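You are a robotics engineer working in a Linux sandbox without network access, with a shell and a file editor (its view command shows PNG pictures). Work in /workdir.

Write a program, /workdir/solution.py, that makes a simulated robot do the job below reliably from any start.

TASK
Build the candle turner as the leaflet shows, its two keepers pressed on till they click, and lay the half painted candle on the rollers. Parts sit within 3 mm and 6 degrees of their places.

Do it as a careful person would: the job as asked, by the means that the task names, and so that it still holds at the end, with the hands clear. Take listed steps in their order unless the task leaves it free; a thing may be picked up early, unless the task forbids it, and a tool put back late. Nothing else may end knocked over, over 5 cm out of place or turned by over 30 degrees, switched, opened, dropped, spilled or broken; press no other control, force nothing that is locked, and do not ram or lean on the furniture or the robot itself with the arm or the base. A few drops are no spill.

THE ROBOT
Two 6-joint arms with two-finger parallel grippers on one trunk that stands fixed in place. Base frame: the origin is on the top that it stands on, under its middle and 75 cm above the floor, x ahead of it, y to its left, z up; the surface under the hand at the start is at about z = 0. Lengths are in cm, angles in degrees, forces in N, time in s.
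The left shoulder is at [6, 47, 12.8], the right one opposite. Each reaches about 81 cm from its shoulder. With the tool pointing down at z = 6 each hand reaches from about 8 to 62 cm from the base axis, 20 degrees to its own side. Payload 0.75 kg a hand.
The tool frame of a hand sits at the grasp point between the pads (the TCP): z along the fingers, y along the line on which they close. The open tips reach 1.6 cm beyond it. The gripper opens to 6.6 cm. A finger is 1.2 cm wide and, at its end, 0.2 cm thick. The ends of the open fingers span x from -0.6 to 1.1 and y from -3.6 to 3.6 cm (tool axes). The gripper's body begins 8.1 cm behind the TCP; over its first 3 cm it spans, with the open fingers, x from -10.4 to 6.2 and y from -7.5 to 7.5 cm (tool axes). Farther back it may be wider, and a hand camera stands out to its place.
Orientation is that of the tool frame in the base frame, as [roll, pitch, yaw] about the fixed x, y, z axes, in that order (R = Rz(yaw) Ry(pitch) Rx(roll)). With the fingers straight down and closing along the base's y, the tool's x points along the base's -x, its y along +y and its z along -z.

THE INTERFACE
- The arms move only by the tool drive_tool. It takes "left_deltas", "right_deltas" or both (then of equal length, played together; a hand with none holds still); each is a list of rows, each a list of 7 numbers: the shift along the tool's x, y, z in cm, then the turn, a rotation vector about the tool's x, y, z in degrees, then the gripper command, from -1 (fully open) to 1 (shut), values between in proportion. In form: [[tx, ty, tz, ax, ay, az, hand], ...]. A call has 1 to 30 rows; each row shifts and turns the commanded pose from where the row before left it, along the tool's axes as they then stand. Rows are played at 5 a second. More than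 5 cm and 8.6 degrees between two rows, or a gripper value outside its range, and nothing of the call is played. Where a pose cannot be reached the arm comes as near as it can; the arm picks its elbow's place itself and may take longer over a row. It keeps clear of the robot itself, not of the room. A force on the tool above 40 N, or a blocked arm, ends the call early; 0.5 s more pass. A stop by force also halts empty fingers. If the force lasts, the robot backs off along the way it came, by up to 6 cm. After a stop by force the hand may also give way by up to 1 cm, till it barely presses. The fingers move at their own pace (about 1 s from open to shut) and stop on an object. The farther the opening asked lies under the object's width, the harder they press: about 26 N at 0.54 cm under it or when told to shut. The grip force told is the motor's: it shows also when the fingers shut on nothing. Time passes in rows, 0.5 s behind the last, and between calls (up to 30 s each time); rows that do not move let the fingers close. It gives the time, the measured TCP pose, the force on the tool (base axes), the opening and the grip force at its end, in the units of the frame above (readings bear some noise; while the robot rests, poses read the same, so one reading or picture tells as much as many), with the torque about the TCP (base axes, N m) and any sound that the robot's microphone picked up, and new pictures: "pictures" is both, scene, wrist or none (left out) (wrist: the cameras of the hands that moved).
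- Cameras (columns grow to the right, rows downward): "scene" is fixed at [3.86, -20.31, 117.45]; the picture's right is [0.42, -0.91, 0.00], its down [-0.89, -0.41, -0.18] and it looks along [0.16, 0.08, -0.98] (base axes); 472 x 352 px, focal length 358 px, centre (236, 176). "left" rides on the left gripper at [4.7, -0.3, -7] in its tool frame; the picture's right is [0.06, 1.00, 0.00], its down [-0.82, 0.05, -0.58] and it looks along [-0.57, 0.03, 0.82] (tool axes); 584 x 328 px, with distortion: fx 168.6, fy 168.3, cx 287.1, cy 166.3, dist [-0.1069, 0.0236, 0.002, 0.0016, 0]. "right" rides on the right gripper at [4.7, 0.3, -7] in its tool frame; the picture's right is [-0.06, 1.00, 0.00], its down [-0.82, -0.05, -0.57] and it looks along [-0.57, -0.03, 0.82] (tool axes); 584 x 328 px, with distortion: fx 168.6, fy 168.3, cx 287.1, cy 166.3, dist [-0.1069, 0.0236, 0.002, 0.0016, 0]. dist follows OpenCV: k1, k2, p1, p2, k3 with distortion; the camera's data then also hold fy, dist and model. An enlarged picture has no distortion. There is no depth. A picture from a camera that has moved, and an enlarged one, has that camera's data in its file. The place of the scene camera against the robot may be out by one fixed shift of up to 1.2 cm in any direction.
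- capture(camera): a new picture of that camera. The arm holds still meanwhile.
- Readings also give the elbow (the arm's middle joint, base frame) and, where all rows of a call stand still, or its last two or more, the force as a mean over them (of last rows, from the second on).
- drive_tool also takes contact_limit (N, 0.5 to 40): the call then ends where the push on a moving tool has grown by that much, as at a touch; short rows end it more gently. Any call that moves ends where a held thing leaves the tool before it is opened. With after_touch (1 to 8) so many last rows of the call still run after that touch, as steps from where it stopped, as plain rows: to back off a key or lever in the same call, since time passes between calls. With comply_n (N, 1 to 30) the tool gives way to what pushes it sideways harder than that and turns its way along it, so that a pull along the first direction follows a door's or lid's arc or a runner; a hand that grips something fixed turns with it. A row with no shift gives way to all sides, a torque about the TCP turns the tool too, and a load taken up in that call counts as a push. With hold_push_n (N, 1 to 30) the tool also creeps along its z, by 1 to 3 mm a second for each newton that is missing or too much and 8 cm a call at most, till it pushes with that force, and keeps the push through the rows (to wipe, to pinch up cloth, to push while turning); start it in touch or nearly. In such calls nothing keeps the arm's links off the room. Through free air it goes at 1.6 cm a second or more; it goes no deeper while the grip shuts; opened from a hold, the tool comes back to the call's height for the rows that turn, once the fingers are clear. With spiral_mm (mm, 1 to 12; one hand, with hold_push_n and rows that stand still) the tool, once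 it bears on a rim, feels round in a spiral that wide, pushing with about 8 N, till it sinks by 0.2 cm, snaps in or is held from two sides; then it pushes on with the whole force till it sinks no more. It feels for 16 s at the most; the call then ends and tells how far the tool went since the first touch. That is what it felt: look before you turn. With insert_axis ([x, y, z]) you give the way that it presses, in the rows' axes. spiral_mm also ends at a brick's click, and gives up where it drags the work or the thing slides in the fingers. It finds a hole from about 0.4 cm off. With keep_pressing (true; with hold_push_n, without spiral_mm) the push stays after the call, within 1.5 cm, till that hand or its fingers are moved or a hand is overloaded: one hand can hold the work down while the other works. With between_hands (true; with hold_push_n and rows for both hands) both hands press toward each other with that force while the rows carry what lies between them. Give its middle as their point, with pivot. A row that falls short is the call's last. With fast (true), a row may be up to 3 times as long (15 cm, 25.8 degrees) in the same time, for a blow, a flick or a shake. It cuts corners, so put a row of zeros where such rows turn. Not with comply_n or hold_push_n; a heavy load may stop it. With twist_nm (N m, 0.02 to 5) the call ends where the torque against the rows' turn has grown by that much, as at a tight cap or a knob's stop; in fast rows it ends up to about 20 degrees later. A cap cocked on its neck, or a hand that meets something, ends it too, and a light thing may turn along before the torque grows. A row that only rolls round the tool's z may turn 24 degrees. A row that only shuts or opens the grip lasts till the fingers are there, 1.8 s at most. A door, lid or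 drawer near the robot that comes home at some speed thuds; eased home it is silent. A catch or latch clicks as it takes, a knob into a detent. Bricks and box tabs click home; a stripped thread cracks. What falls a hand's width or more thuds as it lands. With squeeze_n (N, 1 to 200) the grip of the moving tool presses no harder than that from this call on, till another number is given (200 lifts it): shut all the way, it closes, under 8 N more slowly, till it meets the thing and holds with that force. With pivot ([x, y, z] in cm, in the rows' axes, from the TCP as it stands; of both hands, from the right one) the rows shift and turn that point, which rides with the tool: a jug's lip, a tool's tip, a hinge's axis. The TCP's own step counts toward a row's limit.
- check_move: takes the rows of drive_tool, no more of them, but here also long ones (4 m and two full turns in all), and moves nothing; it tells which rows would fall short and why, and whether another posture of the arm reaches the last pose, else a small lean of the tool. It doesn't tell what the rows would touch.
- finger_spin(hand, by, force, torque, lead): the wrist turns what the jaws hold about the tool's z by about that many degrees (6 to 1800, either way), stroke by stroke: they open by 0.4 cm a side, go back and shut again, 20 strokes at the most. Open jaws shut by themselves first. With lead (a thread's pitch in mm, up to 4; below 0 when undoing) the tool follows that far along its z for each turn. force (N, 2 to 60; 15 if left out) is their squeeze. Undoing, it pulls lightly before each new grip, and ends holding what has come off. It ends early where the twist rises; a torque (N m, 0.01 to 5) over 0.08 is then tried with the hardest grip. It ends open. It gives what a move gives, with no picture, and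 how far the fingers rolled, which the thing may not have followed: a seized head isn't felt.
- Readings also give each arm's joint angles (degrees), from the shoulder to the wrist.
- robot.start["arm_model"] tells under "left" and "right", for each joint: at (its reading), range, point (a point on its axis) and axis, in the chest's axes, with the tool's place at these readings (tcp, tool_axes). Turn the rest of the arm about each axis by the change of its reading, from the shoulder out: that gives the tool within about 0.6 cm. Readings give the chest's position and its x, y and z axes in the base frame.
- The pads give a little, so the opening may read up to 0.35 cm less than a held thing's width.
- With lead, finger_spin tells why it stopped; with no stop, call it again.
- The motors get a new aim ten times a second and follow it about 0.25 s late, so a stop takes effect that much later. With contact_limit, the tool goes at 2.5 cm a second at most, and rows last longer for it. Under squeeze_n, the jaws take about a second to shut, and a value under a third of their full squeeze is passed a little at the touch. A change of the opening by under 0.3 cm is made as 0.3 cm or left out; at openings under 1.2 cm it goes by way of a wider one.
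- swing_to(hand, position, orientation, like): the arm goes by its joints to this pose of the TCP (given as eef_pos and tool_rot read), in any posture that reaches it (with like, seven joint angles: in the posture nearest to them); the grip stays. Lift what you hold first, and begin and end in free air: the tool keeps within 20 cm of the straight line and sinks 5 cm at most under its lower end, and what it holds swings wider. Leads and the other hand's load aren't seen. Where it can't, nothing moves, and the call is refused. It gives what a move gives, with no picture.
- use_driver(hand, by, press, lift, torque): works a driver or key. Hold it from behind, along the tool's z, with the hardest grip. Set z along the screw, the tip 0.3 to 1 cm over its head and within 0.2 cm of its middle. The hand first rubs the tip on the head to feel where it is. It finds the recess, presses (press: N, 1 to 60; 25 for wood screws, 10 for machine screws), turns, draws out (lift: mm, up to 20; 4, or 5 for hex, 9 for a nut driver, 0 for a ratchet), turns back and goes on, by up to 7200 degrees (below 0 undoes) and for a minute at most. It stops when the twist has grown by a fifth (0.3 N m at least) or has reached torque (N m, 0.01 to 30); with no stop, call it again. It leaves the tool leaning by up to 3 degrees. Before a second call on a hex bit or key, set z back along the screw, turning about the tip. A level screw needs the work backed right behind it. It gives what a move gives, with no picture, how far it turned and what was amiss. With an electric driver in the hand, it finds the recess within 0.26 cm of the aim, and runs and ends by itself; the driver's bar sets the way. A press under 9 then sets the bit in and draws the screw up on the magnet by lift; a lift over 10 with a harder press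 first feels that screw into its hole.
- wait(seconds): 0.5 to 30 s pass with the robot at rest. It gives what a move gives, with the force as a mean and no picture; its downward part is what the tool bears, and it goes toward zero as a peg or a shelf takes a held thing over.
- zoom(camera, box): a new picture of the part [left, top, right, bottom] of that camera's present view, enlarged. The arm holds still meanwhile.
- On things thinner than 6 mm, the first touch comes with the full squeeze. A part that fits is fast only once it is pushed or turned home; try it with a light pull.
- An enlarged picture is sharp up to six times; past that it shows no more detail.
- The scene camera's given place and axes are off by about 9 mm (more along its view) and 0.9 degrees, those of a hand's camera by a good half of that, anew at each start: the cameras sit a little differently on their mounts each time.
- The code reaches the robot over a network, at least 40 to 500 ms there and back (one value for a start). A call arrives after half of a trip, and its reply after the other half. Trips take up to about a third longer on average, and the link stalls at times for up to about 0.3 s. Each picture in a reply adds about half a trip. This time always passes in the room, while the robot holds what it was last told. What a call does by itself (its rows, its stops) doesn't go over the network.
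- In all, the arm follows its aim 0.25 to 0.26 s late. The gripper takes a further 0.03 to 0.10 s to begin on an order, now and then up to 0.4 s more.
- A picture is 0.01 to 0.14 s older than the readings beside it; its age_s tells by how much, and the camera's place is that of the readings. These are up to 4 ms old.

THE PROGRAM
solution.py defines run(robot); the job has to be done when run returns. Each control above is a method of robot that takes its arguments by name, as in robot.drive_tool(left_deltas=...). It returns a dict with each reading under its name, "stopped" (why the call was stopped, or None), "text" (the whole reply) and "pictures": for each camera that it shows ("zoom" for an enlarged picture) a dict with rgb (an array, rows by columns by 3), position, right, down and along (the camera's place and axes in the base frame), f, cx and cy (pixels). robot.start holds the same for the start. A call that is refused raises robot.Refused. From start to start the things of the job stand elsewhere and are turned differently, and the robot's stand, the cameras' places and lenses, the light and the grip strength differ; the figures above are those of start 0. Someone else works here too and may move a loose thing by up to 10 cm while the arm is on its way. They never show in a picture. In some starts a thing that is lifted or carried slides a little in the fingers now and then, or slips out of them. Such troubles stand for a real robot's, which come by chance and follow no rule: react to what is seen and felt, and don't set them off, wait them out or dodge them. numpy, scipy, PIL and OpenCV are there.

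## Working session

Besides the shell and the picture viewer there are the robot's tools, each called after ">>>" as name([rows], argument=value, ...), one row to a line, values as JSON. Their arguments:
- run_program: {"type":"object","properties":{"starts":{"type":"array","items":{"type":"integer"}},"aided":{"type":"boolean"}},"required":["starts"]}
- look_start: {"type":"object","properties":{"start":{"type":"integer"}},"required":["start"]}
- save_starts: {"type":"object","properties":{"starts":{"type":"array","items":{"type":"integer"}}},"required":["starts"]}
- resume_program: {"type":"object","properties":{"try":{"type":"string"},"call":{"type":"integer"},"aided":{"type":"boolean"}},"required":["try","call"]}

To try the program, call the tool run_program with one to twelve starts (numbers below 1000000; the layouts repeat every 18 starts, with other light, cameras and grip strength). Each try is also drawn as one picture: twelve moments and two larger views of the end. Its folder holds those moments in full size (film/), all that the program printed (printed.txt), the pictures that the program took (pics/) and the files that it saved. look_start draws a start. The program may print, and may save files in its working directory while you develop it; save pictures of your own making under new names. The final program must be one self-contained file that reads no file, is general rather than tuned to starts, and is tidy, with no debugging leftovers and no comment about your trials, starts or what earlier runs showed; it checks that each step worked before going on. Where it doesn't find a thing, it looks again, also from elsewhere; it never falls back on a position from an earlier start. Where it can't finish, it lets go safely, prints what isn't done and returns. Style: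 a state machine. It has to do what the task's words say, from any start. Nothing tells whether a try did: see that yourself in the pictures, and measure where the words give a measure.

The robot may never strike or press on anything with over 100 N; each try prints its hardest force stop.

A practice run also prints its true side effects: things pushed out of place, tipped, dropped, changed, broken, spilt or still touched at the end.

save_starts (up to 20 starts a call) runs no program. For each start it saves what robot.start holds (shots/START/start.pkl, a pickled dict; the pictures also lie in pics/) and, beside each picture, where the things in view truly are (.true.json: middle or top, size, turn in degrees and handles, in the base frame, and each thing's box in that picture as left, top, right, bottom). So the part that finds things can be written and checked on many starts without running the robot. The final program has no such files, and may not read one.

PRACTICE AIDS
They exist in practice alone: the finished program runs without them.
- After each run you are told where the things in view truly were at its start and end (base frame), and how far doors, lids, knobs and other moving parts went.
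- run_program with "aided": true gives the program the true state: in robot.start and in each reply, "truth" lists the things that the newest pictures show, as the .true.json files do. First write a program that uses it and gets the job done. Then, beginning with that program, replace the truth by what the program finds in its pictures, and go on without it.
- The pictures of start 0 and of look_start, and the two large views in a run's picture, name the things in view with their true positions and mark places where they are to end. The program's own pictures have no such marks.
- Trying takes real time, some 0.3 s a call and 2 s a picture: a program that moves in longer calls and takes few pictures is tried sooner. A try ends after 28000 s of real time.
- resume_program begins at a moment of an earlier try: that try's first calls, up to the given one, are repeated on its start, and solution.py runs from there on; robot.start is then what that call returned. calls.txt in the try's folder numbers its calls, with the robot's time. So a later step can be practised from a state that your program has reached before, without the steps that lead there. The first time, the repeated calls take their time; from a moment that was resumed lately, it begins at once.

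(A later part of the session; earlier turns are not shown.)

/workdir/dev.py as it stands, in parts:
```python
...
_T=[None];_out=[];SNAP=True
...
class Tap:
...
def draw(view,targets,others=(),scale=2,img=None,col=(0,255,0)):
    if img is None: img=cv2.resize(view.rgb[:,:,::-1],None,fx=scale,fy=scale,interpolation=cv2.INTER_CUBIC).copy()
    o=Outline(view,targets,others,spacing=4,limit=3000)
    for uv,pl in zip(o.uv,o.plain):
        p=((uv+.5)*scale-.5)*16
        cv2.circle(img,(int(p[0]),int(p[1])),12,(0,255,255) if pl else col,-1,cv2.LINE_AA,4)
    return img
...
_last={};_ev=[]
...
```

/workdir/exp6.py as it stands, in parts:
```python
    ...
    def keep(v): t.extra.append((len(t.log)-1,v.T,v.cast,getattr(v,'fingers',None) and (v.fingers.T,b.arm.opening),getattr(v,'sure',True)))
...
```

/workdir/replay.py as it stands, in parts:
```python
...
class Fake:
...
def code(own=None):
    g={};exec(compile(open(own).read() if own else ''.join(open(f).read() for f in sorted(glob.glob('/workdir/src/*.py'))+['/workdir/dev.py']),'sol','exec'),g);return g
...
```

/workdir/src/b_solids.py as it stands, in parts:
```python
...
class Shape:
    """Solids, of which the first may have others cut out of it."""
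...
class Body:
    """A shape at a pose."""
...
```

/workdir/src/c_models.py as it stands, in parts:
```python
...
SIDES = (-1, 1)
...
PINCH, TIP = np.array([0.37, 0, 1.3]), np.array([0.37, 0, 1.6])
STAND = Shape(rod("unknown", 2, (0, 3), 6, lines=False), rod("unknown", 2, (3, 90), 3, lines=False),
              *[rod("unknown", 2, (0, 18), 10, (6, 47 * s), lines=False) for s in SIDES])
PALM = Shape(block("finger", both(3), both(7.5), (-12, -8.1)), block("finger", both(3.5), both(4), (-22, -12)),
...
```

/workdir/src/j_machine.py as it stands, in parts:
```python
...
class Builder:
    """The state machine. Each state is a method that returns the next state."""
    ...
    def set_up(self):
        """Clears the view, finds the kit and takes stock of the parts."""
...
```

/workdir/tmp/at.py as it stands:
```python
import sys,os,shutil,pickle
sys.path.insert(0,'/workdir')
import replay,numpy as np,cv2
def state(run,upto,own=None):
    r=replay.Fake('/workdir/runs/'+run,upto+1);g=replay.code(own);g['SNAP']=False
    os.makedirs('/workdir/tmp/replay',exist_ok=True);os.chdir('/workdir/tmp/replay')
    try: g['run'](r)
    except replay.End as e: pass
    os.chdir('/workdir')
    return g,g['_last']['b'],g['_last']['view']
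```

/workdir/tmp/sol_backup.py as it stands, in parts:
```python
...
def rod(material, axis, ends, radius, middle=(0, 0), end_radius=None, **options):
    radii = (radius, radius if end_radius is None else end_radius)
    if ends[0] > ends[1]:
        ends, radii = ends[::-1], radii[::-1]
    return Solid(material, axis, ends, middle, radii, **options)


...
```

```bash
cd /workdir; sed -i 's/rod("unknown", 2, (3, 90), 3, lines=False)/rod("unknown", 2, (3, 30), 3, lines=False)/' src/c_models.py
cat > tmp/t14.py <<'EOF'
from at import *
ims=[]
for run in ('018_start24','013_start14','013_start12'):
    r=replay.Fake('/workdir/runs/'+run,15);g=replay.code();globals().update(g);g['SNAP']=False
    _T[0]=Tap(r);b=Builder(_T[0]);_last['b']=b
    ov=b.overview;keep=[]
    b.overview=lambda:(keep.extend(ov()),keep)[1]
    try: b.set_up()
    except replay.End as e: print(e)
    if not keep: continue
    S=Shape(*[rod("finger",2,(0,z),rr,(6,-47)) for z,rr in ((2,10),(7,8),(18,6))])
    ims.append(draw(keep[0],[Body(S,b.stand.T)],scale=1.3))
cv2.imwrite('tmp/m.png',np.hstack(ims))
EOF
python3 tmp/t14.py
```

```text
(no output)
```

View /workdir/tmp/m.png

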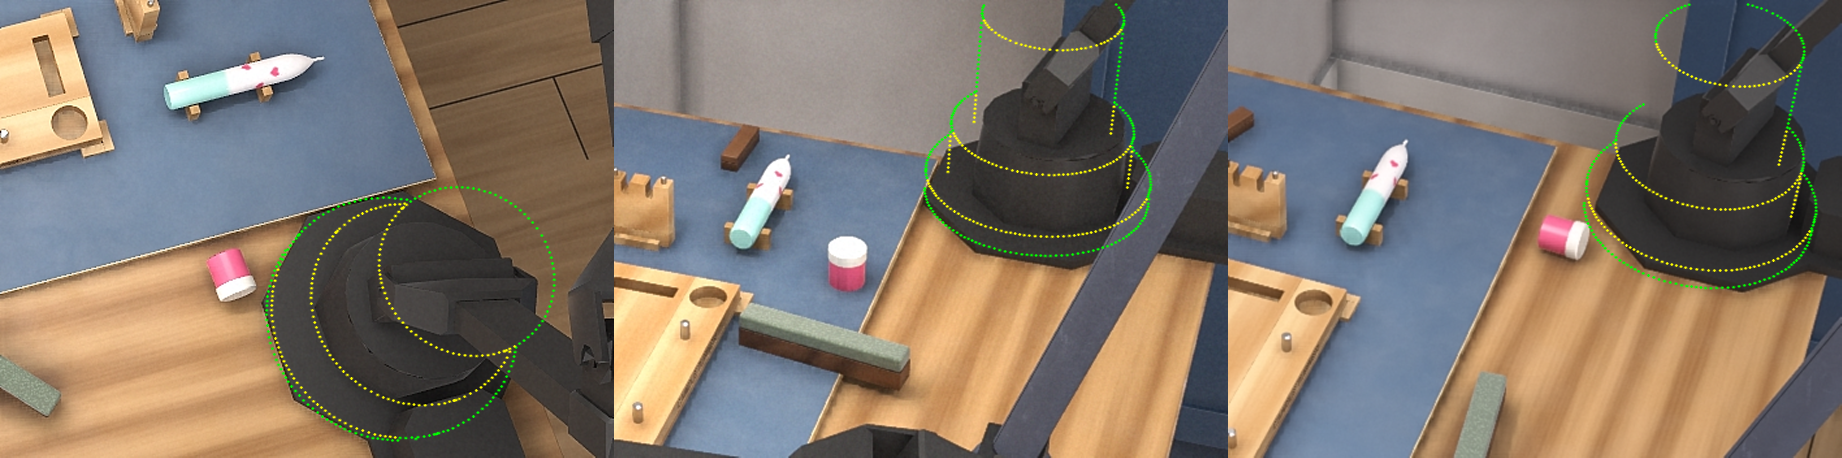

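```bash
cd /workdir; python3 - <<'EOF'
def sub(p,a,b):
    s=open(p).read();assert s.count(a)==1,(p,a,s.count(a));open(p,'w').write(s.replace(a,b))
sub('src/c_models.py','''              *[rod("unknown", 2, (0, 18), 10, (6, 47 * s), lines=False) for s in SIDES])''','''              *[rod("unknown", 2, (0, height), radius, (6, 47 * s), lines=False)
                for height, radius in ((2, 11), (8.5, 7.3), (18, 5.5)) for s in SIDES])''')
EOF
cat tmp/plantest.py
```

```text
import sys,json,pickle,time,glob
src=''.join(open(f).read() for f in sorted(glob.glob('src/[a-i]_*.py')));exec(src)
np.set_printoptions(suppress=True,linewidth=200,precision=1)
class R: pass
KN={'end post':POST,'plain roller':PLAIN_ROLLER,'drive roller':DRIVE_ROLLER,'hand rest':REST,'half painted candle':CANDLE,'lacquer pot':POT,'axle keeper':KEEPER}
def true_pose(t,B):
    k=KN[t['name']];c=np.array(t['centre'])-B
    if k is POT and t['tilt']>45: R=turn(EZ,t['yaw'])@turn(EX,90)
    elif k in(KEEPER,REST): R=turn(EZ,t['yaw']+90)
    else: R=np.eye(3)
    return k,pose(c-R@k.shape.centre,R)
def load(n):
    r=R();r.start=pickle.load(open(f'shots/{n}/start.pkl','rb'))
    th={}
    for f in glob.glob(f'shots/{n}/pics/*.true.json'):
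        for t in json.load(open(f))['things']: th[(t['name'],tuple(t['centre']))]=t
    th=list(th.values())
    B=np.array([t for t in th if t['name']=='turner base'][0]['centre'])*[1,1,0]
    return r,B,[true_pose(t,B) for t in th if t['name'] in KN]
def desc(a,T):
    return 'tilt%3.0f yaw%4.0f m%2.0f'%(np.degrees(np.arccos(-T[2,2]))*np.sign(-T[2,0]+1e-6),np.degrees(np.arctan2(-T[0,1],T[1,1])),a.margin(T))
if __name__=='__main__':
  G=Ground([Body(KIT,np.eye(4))])
  for n in map(int,sys.argv[1:]):
    r,B,parts=load(n);arms={s:Arm(r,s) for s in('left','right')}
    for a in arms.values(): a.stand=pose(-B)
    parts=[[k,G.settle(k,T),0] for k,T in parts];print('start',n,B,len(parts))
    for st in leaflet():
        c=[p for p in parts if p[0] is st.kind and not p[2]]
        if not c: print('  missing',st.name);continue
        p=min(c,key=lambda p:np.linalg.norm(p[1][:3,3]-st.seat[:3,3]*[1,3,1]))
        W=[Body(KIT,np.eye(4)),Body(STAND,pose(-B))]+[Body(q[0].shape,q[1]) for q in parts if q is not p]
        for i in range(3):
            t=time.time();o=plan(st,p[1],arms,W)
            if o is None: print('  NO PLAN',st.name,p[1][:3,3]);break
            h,S,fin=o
            print('  %-13s %-5s'%(st.name,h.arm.side),p[1][:3,3],desc(h.arm,h.tool_for(p[1])),'open %.1f'%h.opening,'->','seat' if fin else S[:3,3],desc(h.arm,h.tool_for(S)),'%.1fs'%(time.time()-t))
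            p[1]=S
            if fin: break
        p[1]=st.seat;p[2]=1
```

```bash
cd /workdir && ls && wc -l src/*.py && cat build.sh tr.sh
```

```text
__pycache__
build.sh
calib1.py
calib2.py
calib3.py
dbg.py
dev.py
dev_old.py
exp0.py
exp1.py
exp2.py
exp3.py
exp4.py
exp5.py
exp6.py
geom.py
kin1.py
kin2.py
mont.py
pics
replay.py
runs
shots
solution.py
src
start0
tmp
tr.sh
   71 src/a_head.py
  202 src/b_solids.py
  191 src/c_models.py
  252 src/d_vision.py
   63 src/e_kin.py
  246 src/f_arm.py
   70 src/g_scene.py
  146 src/h_search.py
  119 src/i_plan.py
  451 src/j_machine.py
 1811 total
#!/bin/bash
# usage: build.sh [dev [tail]]   (no argument: the final program)
cd /workdir; if [ -z "$1" ]; then cat src/*.py > solution.py; else shift; cat src/*.py dev.py "$@" > solution.py; fi
python3 -m py_compile solution.py
#!/bin/bash
# tr.sh RUN FROM_PATTERN [LINES]
grep -v " cal " runs/$1/trace.txt | grep -A${3:-25} -m1 -- "$2" | cut -c1-230 | sed 's/  */ /g; s/\[ /[/g; s/ \]/]/g'
```

```bash
cd /workdir && cat src/a_head.py src/b_solids.py src/c_models.py
```

```text
"""Builds the candle turner: posts, rollers, keepers, hand rest, lacquer pot, candle.

Every part and the kit board are known as solid models. Pictures are matched to these
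models, which tells where the cameras, the fingers and the parts truly are. A state
machine fetches one part after the other, steers it over its seat by sight, presses it
home and checks the result before it goes on. Lengths are in cm, forces in N.
"""
import itertools

import cv2
import numpy as np
from scipy.optimize import linprog
from scipy.spatial.transform import Rotation

# ----------------------------------------------------------------------------- poses

EX, EY, EZ = np.eye(3)
RAD = np.pi / 180


def unit(v):
    return np.asarray(v, float) / (np.linalg.norm(v) + 1e-12)


def turn(axis, degrees):
    return Rotation.from_rotvec(unit(axis) * degrees * RAD).as_matrix()


def rotvec(R):
    return Rotation.from_matrix(R[:3, :3]).as_rotvec()


def pose(p=(0, 0, 0), R=None):
    T = np.eye(4)
    T[:3, 3] = p
    if R is not None:
        T[:3, :3] = R
    return T


def inv(T):
    return pose(-T[:3, :3].T @ T[:3, 3], T[:3, :3].T)


def apply(T, points):
    return np.asarray(points, float) @ T[:3, :3].T + T[:3, 3]


def shifted(T, d):
    return pose(T[:3, 3] + d, T[:3, :3])


def nudged(T, step, pivot):
    """T shifted by step[:3] and turned by step[3:] about pivot, both in outer axes."""
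    R = Rotation.from_rotvec(step[3:]).as_matrix()
    return pose(R @ (T[:3, 3] - pivot) + pivot + step[:3], R @ T[:3, :3])


def gap(A, B, at=(0, 0, 0)):
    """The shift of the point `at` and the turn that take pose B to pose A."""
    return np.r_[apply(A, at) - apply(B, at), rotvec(A[:3, :3] @ B[:3, :3].T)]


def angle(A, B):
    return np.linalg.norm(rotvec(A[:3, :3] @ B[:3, :3].T)) / RAD


def blend(A, B, t):
    return nudged(A, gap(B, A) * t, A[:3, 3])


# ----------------------------------------------------------------------------- solids

# Materials: their RGB in the shade, in plain light and in glare, and how much their hue varies.
MATERIALS = {
    "unknown": ((0, 0, 0), (128, 128, 128), (255, 255, 255), 1.0),
    "light": ((100, 100, 100), (160, 160, 160), (255, 255, 255), 1.0),
    "mat": ((58, 66, 78), (105, 122, 144), (140, 160, 187), 0.035),
    "table": ((90, 65, 43), (186, 144, 101), (247, 205, 156), 0.06),
    "wood": ((72, 53, 35), (227, 181, 128), (253, 244, 192), 0.07),
    "walnut": ((42, 27, 18), (119, 83, 61), (163, 121, 97), 0.06),
    "felt": ((66, 68, 55), (134, 144, 125), (190, 198, 179), 0.035),
    "pink": ((85, 35, 47), (222, 93, 125), (253, 175, 205), 0.11),
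    "lid": ((150, 138, 127), (235, 232, 227), (255, 255, 255), 0.04),
    "wax": ((135, 128, 128), (228, 221, 220), (255, 255, 255), 0.04),
    "mint": ((112, 148, 141), (188, 237, 229), (238, 255, 255), 0.055),
    "grey": ((52, 52, 53), (160, 160, 162), (200, 201, 203), 0.035),
    "rubber": ((30, 29, 29), (66, 65, 65), (92, 90, 90), 0.04),
    "steel": ((95, 85, 77), (177, 169, 166), (255, 255, 255), 0.09),
    "finger": ((12, 11, 11), (41, 39, 37), (100, 96, 94), 0.06),
}
MATERIAL = {name: i for i, name in enumerate(MATERIALS)}


def tones(rgb):
    """Log brightness and two log colour ratios."""
    v = np.log(np.asarray(rgb, np.float32) + 8)
    return np.stack([v.mean(-1), v[..., 0] - v[..., 1], v[..., 1] - v[..., 2]], -1)


def ramp(shades):
    """For each hundredth of log brightness: how unusual it is for a material, and the hue there."""
    level, t = np.arange(600) / 100, tones(shades)
    beyond = np.abs(level - np.clip(level, t[0, 0], t[2, 0])) / 0.12
    return np.c_[np.interp(level, t[:, 0], (1.2, 0, 1.0)) + beyond,
                 np.interp(level, t[:, 0], t[:, 1]), np.interp(level, t[:, 0], t[:, 2])]


TONE = tones([m[1] for m in MATERIALS.values()])
RAMP = np.array([ramp(m[:3]) for m in MATERIALS.values()], np.float32)
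SPREAD = np.array([m[3] for m in MATERIALS.values()], np.float32)


class Solid:
    """A convex piece along one axis: one outline or two for its ends, or a middle and two radii."""

    def __init__(self, material, axis, ends, outline, radii=None, cut=False, lines=True):
        self.material, self.cut, self.lines = MATERIAL[material], cut, lines
        self.ends, self.radii = ends, radii
        self.frame = np.roll(np.eye(3), -axis - 1, axis=0)
        outline = np.asarray(outline, float)
        if radii is None:
            rings = outline if outline.ndim == 3 else [outline, outline]
        else:
            self.middle = outline
            a = np.arange(20) * np.pi / 10
            rings = [outline + 1.006 * r * np.c_[np.cos(a), np.sin(a)] for r in radii]
        low, high = (np.c_[r, np.full(len(r), e)] @ self.frame for r, e in zip(rings, ends))
        self.corners = np.r_[low, high]
        self.centre = self.corners.mean(0)
        self.size = np.linalg.norm(self.corners - self.centre, axis=1).max()
        sides = np.cross(np.roll(low, -1, 0) - low, high - low)
        sides /= np.linalg.norm(sides, axis=1)[:, None]
        sides *= np.sign(((low - self.centre) * sides).sum(1))[:, None]
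        self.normals = np.r_[sides, [-self.frame[2], self.frame[2]]]
        self.offsets = np.r_[(sides * low).sum(1), -ends[0], ends[1]]
        self.segments = (np.r_[low, high, low], np.r_[np.roll(low, -1, 0), np.roll(high, -1, 0), high])

    def span(self, origin, rays):
        """Where rays enter and leave the piece, and through which faces."""
        slope = rays @ self.normals.T
        slope[np.abs(slope) < 1e-9] = 1e-9
        t = (self.offsets - self.normals @ origin) / slope
        enter, leave = np.where(slope < 0, t, -np.inf), np.where(slope > 0, t, np.inf)
        i, j, k = enter.argmax(1), leave.argmin(1), np.arange(len(rays))
        return enter[k, i], leave[k, j], self.normals[i], self.normals[j]

    def edges(self, eye):
        """The straight stretches (starts, ends) that may show as lines from `eye`."""
        if self.radii is None:
            return self.segments
        (a0, a1), (r0, r1) = self.ends, self.radii
        e = self.frame @ eye - [*self.middle, 0]
        reach = (r0 + (r1 - r0) * (e[2] - a0) / (a1 - a0)) / (np.hypot(e[0], e[1]) + 1e-9)
        limb = np.arctan2(e[1], e[0]) + np.arccos(np.clip(reach, -1, 1)) * np.array([-1, 1])
        n = 32 if max(r0, r1) > 0.6 else 12
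        a, w = np.arange(n) * 2 * np.pi / n, np.pi / n

        def ring(r, at, a):
            return np.c_[self.middle + r * np.c_[np.cos(a), np.sin(a)], np.full(len(a), at)] @ self.frame

        s = 1 + w * w / 3
        return (np.r_[ring(r0, a0, limb), ring(r0 * s, a0, a - w), ring(r1 * s, a1, a - w)],
                np.r_[ring(r1, a1, limb), ring(r0 * s, a0, a + w), ring(r1 * s, a1, a + w)])


def block(material, x, y, z, **options):
    (x0, x1), (y0, y1) = sorted(x), sorted(y)
    return Solid(material, 2, z, [(x0, y0), (x1, y0), (x1, y1), (x0, y1)], **options)


def rod(material, axis, ends, radius, middle=(0, 0), end_radius=None, **options):
    radii = (radius, radius if end_radius is None else end_radius)
    if ends[0] > ends[1]:
        ends, radii = ends[::-1], radii[::-1]
    return Solid(material, axis, ends, middle, radii, **options)


def both(half, about=0.0):
    return about - half, about + half


class Shape:
    """Solids, of which the first may have others cut out of it."""

    def __init__(self, *solids):
        self.solids = solids
        self.filled = [s for s in solids if not s.cut]
        self.cuts = [s for s in solids if s.cut]
        self.corners = np.concatenate([s.corners for s in self.filled])
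        self.low, self.high = self.corners.min(0), self.corners.max(0)
        self.centre = (self.low + self.high) / 2
        self.size = np.linalg.norm(self.corners - self.centre, axis=1).max()

    def trace(self, origin, rays):
        """Depth, material, normal and hollowness of what each unit ray meets first."""
        n = len(rays)
        depth, material = np.full(n, np.inf), np.zeros(n, int)
        normal, hollow = np.zeros((n, 3)), np.zeros(n, bool)
        for s in self.filled:
            k = rays_near(origin, rays, s.centre, s.size)
            if not len(k):
                continue
            t, out, face, _ = s.span(origin, rays[k])
            inside = np.zeros(len(k), bool)
            if s is self.filled[0] and self.cuts:
                spans = [c.span(origin, rays[k]) for c in self.cuts]
                for t0, t1, _, wall in spans + spans:
                    m = (t0 <= t + 1e-4) & (t < t1)
                    t[m], face[m], inside[m] = t1[m], -wall[m], True
            m = (t < out) & (t > 0) & (t < depth[k])
            k = k[m]
            depth[k], material[k], normal[k], hollow[k] = t[m], s.material, face[m], inside[m]
        return depth, material, normal, hollow

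    def distance(self, points):
        """How far points lie outside the shape, at least; negative inside."""
        return np.min([(points @ s.normals.T - s.offsets).max(1) for s in self.filled], axis=0)

    def surface(self, spacing):
        """Points spread over the outside, with their normals and materials."""
        found = []
        for axis, side in itertools.product(range(3), (-1, 1)):
            counts = np.ceil((self.high - self.low) / spacing).astype(int)
            counts[axis] = 1
            ticks = [a + (b - a) * (np.arange(n) + 0.5) / n for a, b, n in zip(self.low, self.high, counts)]
            eye = self.centre + np.eye(3)[axis] * side * 1000
            rays = np.stack(np.meshgrid(*ticks), -1).reshape(-1, 3) - eye
            rays /= np.linalg.norm(rays, axis=1)[:, None]
            depth, material, normal, hollow = self.trace(eye, rays)
            k = (np.abs(normal[:, axis]) > 0.69) & ~hollow
            found.append((eye + rays[k] * depth[k, None], normal[k], material[k]))
        return [np.concatenate(v) for v in zip(*found)]


def rays_near(origin, rays, centre, size):
    d = centre - origin
    along = rays @ d
    return np.flatnonzero((d @ d - along ** 2 < size ** 2) & (along > -size))


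class Body:
    """A shape at a pose."""

    def __init__(self, shape, T):
        self.shape, self.T = shape, T

    @property
    def centre(self):
        return apply(self.T, self.shape.centre)


def clearance(points, bodies):
    """How near the points come to any of the bodies."""
    return min(b.shape.distance(apply(inv(b.T), points)).min() for b in bodies)


def trace(bodies, origin, rays):
    """For unit rays: depth, index of the body (-1 for none), material, normal, hollowness."""
    n = len(rays)
    depth, which, material = np.full(n, np.inf), np.full(n, -1), np.zeros(n, int)
    normal, hollow = np.zeros((n, 3)), np.zeros(n, bool)
    for i, b in enumerate(bodies):
        k = rays_near(origin, rays, b.centre, b.shape.size)
        if len(k):
            R = b.T[:3, :3]
            t, mat, face, inside = b.shape.trace((origin - b.T[:3, 3]) @ R, rays[k] @ R)
            m = t < depth[k]
            k = k[m]
            depth[k], which[k], material[k], normal[k], hollow[k] = t[m], i, mat[m], face[m] @ R.T, inside[m]
    return depth, which, material, normal, hollow


# ----------------------------------------------------------------------------- the kit

# The kit's frame lies on the table under the middle of the turner's base: x away from the
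# robot, y to its left. Posts and keepers are long in their x, the other parts in their y.
BOARD_TOP, BASE_TOP, SOCKET_FLOOR = 0.9, 2.7, 1.5
BOARD_X, BOARD_Y = both(17, 0.5), both(38)
SIDES = (-1, 1)


def pin(x, y, foot, top, radius):
    return [rod("steel", 2, (foot, top - radius / 3), radius, (x, y)),
            rod("steel", 2, (top - radius / 3, top), radius, (x, y), radius * 0.68)]


def rack(marks, y, floor, top):
    """A bar whose teeth and notches take turns between the marks."""
    return [block("wood", marks[i:i + 2], both(0.4, y), (BOARD_TOP, floor if i % 2 else top))
            for i in range(len(marks) - 1)]


def base_shape():
    """The turner's base with its well, its slots and its pins."""
    solids = [block("wood", both(6), both(11.2), (BOARD_TOP, BASE_TOP)),
              rod("wood", 2, (SOCKET_FLOOR, BASE_TOP), 1.55, (-4, -8.8), cut=True)]
    for s in SIDES:
        solids += [block("wood", both(2.83, 1.5), both(0.73, 8.5 * s), (SOCKET_FLOOR, BASE_TOP), cut=True),
                   *pin(-4, 2.5 + 5.5 * s, BASE_TOP, 4.3, 0.4)]
    return Shape(*solids)


def board_shape():
    """The board with its holders, and the table with the leaflet and the towel."""
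    solids = [block("mat", both(16.93, 0.5), both(37.93), (BOARD_TOP - 0.01, BOARD_TOP)),
              block("table", BOARD_X, BOARD_Y, (0, BOARD_TOP - 0.01), lines=False),
              block("table", (-45, 38), (-41, 90), (-1, 0), lines=False),
              Solid("unknown", 1, both(21.5), [(0, 19.2), (26.5, 38.4), (26.5, 40), (0, 40)], lines=False),
              block("unknown", (-9, 17), (44, 80), (0, 0.3), lines=False)]
    for s in SIDES:
        solids += [*rack((-11.8, -11, -9, -5, -3, -2.2), 24 + 5 * s, 2.1, 2.9),
                   *rack((-6, -5.15, -2.85, -2), -22.75 + 3.25 * s, 1.65, 2.6)]
        for t in SIDES:
            solids += [block("wood", (4.1 * s, 6.9 * s), (11.3 * t, 12.1 * t), (BOARD_TOP, 1.4)),
                       block("wood", (6.1 * s, 6.9 * s), (9.3 * t, 11.3 * t), (BOARD_TOP, 1.4)),
                       block("wood", (3, 7), (17.5 * s + 0.8 * t, 17.5 * s + 1.4 * t), (BOARD_TOP, 1.7))]
    return Shape(*solids)


def post_shape():
    solids = [block("wood", both(2.8), both(0.7), (0, 6.1))]
    for s in SIDES:
        notch = [(4.75, -0.15), (4.97, -0.325), (6.1, -0.325), (6.1, 0.325), (4.97, 0.325), (4.75, 0.15)]
        mouth = [(5.85, -0.325), (6.1, -0.46), (6.1, 0.46), (5.85, 0.325)]
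        solids += [Solid("wood", 1, both(0.7), np.array(o) + [0, 1.1 * s], cut=True) for o in (notch, mouth)]
        solids += pin(2.2 * s, 0, 6.1, 6.9, 0.25)
    return Shape(*solids)


def roller_shape(material, knob):
    solids = [rod(material, 1, both(7.2), 0.9), rod("steel", 1, both(7.6), 0.42),
              rod("steel", 1, (-9.9 if knob else -9.4, 9.4), 0.27)]
    return Shape(*solids, *[rod("pink", 1, (-11.2, -9.9), 1.4)] * knob)


class Kind:
    """A sort of part.

    grips: where it may be pinched, as (point, closing axis, width, drawback).
    stances: the axes that may point up when it lies about, each with the number of quarter
    turns in the hand that stand it upright. spin: the axis that it is round about.
    twin: whether a half turn about its upright axis leaves it as it was.
    beds: where the board's holders take it.
    """

    def __init__(self, shape, grips, stances, spin=None, twin=False, beds=()):
        self.shape, self.grips, self.stances, self.spin, self.twin = shape, grips, stances, spin, twin
        self.beds = [pose(p) for p in beds]
        self.points, self.normals, self.materials = shape.surface(0.5)
        k = np.random.default_rng(0).permutation(len(self.points))[:120]
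        self.marks = self.points[k], self.normals[k], self.materials[k]
        self.hull = np.r_[self.points[k], shape.corners[::3]]

    def tidy(self, T):
        """Takes out the turn about a round part's axis, which cannot be told."""
        if self.spin is None or abs(T[2, :3] @ self.spin) > 0.9:
            return T
        axis = T[:3, :3] @ self.spin
        x = unit(np.cross(axis, EZ))
        return pose(T[:3, 3], np.c_[x, axis, np.cross(x, axis)] if self.spin[1] else np.c_[x, np.cross(axis, x), axis])

    def turns(self, T):
        """The quarter turns that the part needs when it lies at T."""
        up = T[2, :3]
        return max(self.stances, key=lambda s: np.r_[np.abs(up[:2]), up[2]] @ s[0])[1]

    def hypotheses(self, tumbled):
        """The upward axes to look for."""
        return [up for up, turns in self.stances if turns == 0 or tumbled or self.spin is EZ and turns == 1]

    def alike(self, T):
        """The poses at which the part fills the same space as at T."""
        angles = range(0, 360, 15) if self.spin is EZ else (0, 180) if self.twin else (0,)
        return [T @ pose(R=turn(EZ, a)) for a in angles]


def round_grips(width, middle):
    return [((0, middle + y, -0.15), EX, width, 0.3 * abs(y)) for y in (0, -1.5, 1.5, -3, 3)]


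BOARD, BASE = board_shape(), base_shape()
POST = Kind(post_shape(), [((0, 0, 3.2), EY, 1.4, 0), ((0, 0, 3.2), EX, 5.6, 3)],
            [(EZ, 0), (EY, 1), (EX, 1)], twin=True, beds=[(5, 17.5 * s, BOARD_TOP) for s in SIDES])
PLAIN_ROLLER = Kind(roller_shape("grey", False), round_grips(1.8, 0), [(EZ, 0)], spin=EY, twin=True,
                    beds=[(-4, 24, 3)])
DRIVE_ROLLER = Kind(roller_shape("rubber", True), round_grips(1.8, -0.5), [(EZ, 0)], spin=EY, beds=[(-10, 24.5, 3)])
KEEPER = Kind(Shape(block("walnut", both(2.9), both(0.8), (0, 1.6))),
              [((0, 0, 0.9), EY, 1.6, 0), ((0, 0, 0.9), EX, 5.8, 3), ((0, 0, 0.8), EZ, 1.6, 1)],
              [(EZ, 0), (EY, 1), (EX, 1), (-EZ, 2)], twin=True)
REST = Kind(Shape(block("walnut", both(1.1), both(7), (0, 1.8)), block("felt", both(1.1), both(7), (1.8, 3))),
            [((0, y, 1.2), EX, 2.2, 0.4 * abs(y)) for y in (0, -2, 2)] + [((0, 0, 1.5), EZ, 3.0, 0)],
            [(EZ, 0), (EY, 1), (EX, 2), (-EZ, 2)], twin=True)
POT = Kind(Shape(rod("pink", 2, (0, 2.7), 1.5), rod("lid", 2, (2.7, 3.6), 1.6)),
           [((0, 0, 2.0), turn(EZ, a) @ EX, 3.0, 0) for a in range(0, 180, 15)],
           [(EZ, 0), (EY, 1), (-EZ, 2)], spin=EZ)
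CANDLE = Kind(Shape(rod("mint", 1, (1.9, 7.1), 1.1), rod("wax", 1, (-3.5, 1.9), 1.1),
                    rod("wax", 1, (-3.5, -4.7), 1.1, end_radius=0.92),
                    rod("wax", 1, (-4.7, -6.2), 0.92, end_radius=0.16), rod("wax", 1, (-6.2, -7.1), 0.12)),
              round_grips(2.2, 0.7), [(EZ, 0)], spin=EY, beds=[(-4, -24.6, 2.75)])


class Step:
    """One seat to fill, given in the base's frame.

    The part may first touch `entry` above its seat, and is let go `drop` above it. Before
    that it is looked at `aside` from there, where it doesn't hide the seat. From the try
    `feel` on, a part that stands on the rim may feel round for the way in. A part that
    clicks goes `on` the part of an earlier step.
    """

    def __init__(self, name, kind, seat, entry, aside=(0, 0), drop=0.0, firm=0, feel=np.inf, on=None):
        self.name, self.kind, self.seat, self.entry = name, kind, pose(seat), entry
        self.aside, self.drop, self.firm, self.feel, self.on = np.r_[aside, 0], drop, firm, feel, on
        self.part, self.tries, self.clicked = None, 0, False


def leaflet():
    """The steps in the leaflet's order; the base is in its place already."""
    posts = [Step(side + " post", POST, (1.5, y, SOCKET_FLOOR), 1.2, (-1.3, 0), feel=4)
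             for side, y in (("right", -8.5), ("left", 8.5))]
    return [*posts,
            Step("drive roller", DRIVE_ROLLER, (0.4, 0, 6.55), 1.5, drop=0.1),
            Step("plain roller", PLAIN_ROLLER, (2.6, 0, 6.55), 1.5, drop=0.8),
            Step("right keeper", KEEPER, (1.5, -8.5, 7.6), 0.7, (0, -3), firm=5, feel=2, on=posts[0]),
            Step("left keeper", KEEPER, (1.5, 8.5, 7.6), 0.7, (0, 3), firm=5, feel=2, on=posts[1]),
            Step("hand rest", REST, (-4, 2.5, BASE_TOP), 1.55, firm=6, feel=1),
            Step("lacquer pot", POT, (-4, -8.8, SOCKET_FLOOR), 1.2, feel=1),
            Step("candle", CANDLE, (1.5, -0.25, 8.22), 0.5, drop=0.05)]


# ----------------------------------------------------------------------------- the robot's shape

OPEN = 6.6
PINCH, TIP = np.array([0.37, 0, 1.3]), np.array([0.37, 0, 1.6])
STAND = Shape(rod("unknown", 2, (0, 3), 6, lines=False), rod("unknown", 2, (3, 30), 3, lines=False),
              *[rod("unknown", 2, (0, height), radius, (6, 47 * s), lines=False)
                for height, radius in ((2, 11), (8.5, 7.3), (18, 5.5)) for s in SIDES])
PALM = Shape(block("finger", both(3), both(7.5), (-12, -8.1)), block("finger", both(3.5), both(4), (-22, -12)),
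             block("finger", (3, 6.4), both(2), (-10, -6.3)),
             block("finger", (-10.4, -3), both(4.5), (-13, -8.1))).surface(1.6)[0]
BACKDROP = Shape(block("light", both(200), both(200), (10, 11), lines=False))


def finger_shape(opening):
    """Both fingers in the tool's frame."""
    def ring(s, x0, x1, y0, y1):
        y0, y1 = s * (0.505 * opening + y0), s * (0.505 * opening + y1)
        return [(x0, y0), (x1, y0), (x1, y1), (x0, y1)]

    tips = [Solid("finger", 2, (-2.4, 1.6), [ring(s, -1.66, 1.65, 0.41, 1.86), ring(s, -0.14, 0.89, -0.01, 0.06)])
            for s in SIDES]
    roots = [Solid("finger", 2, (-8.1, -2.4), [ring(s, -3.2, 3.4, 0.6, 3.6), ring(s, -1.8, 2.0, 0.35, 2.3)],
                   lines=False) for s in SIDES]
    return Shape(*tips, *roots)


def finger_points(opening):
    """Points along the fingers' edges, closest together at the tips."""
    solids = finger_shape(opening).solids
    t = (1 - np.linspace(0, 1, 6) ** 1.7)[:, None, None]
    return np.concatenate([(s.corners[:4] * (1 - t) + s.corners[4:] * t).reshape(-1, 3) for s in solids])
```

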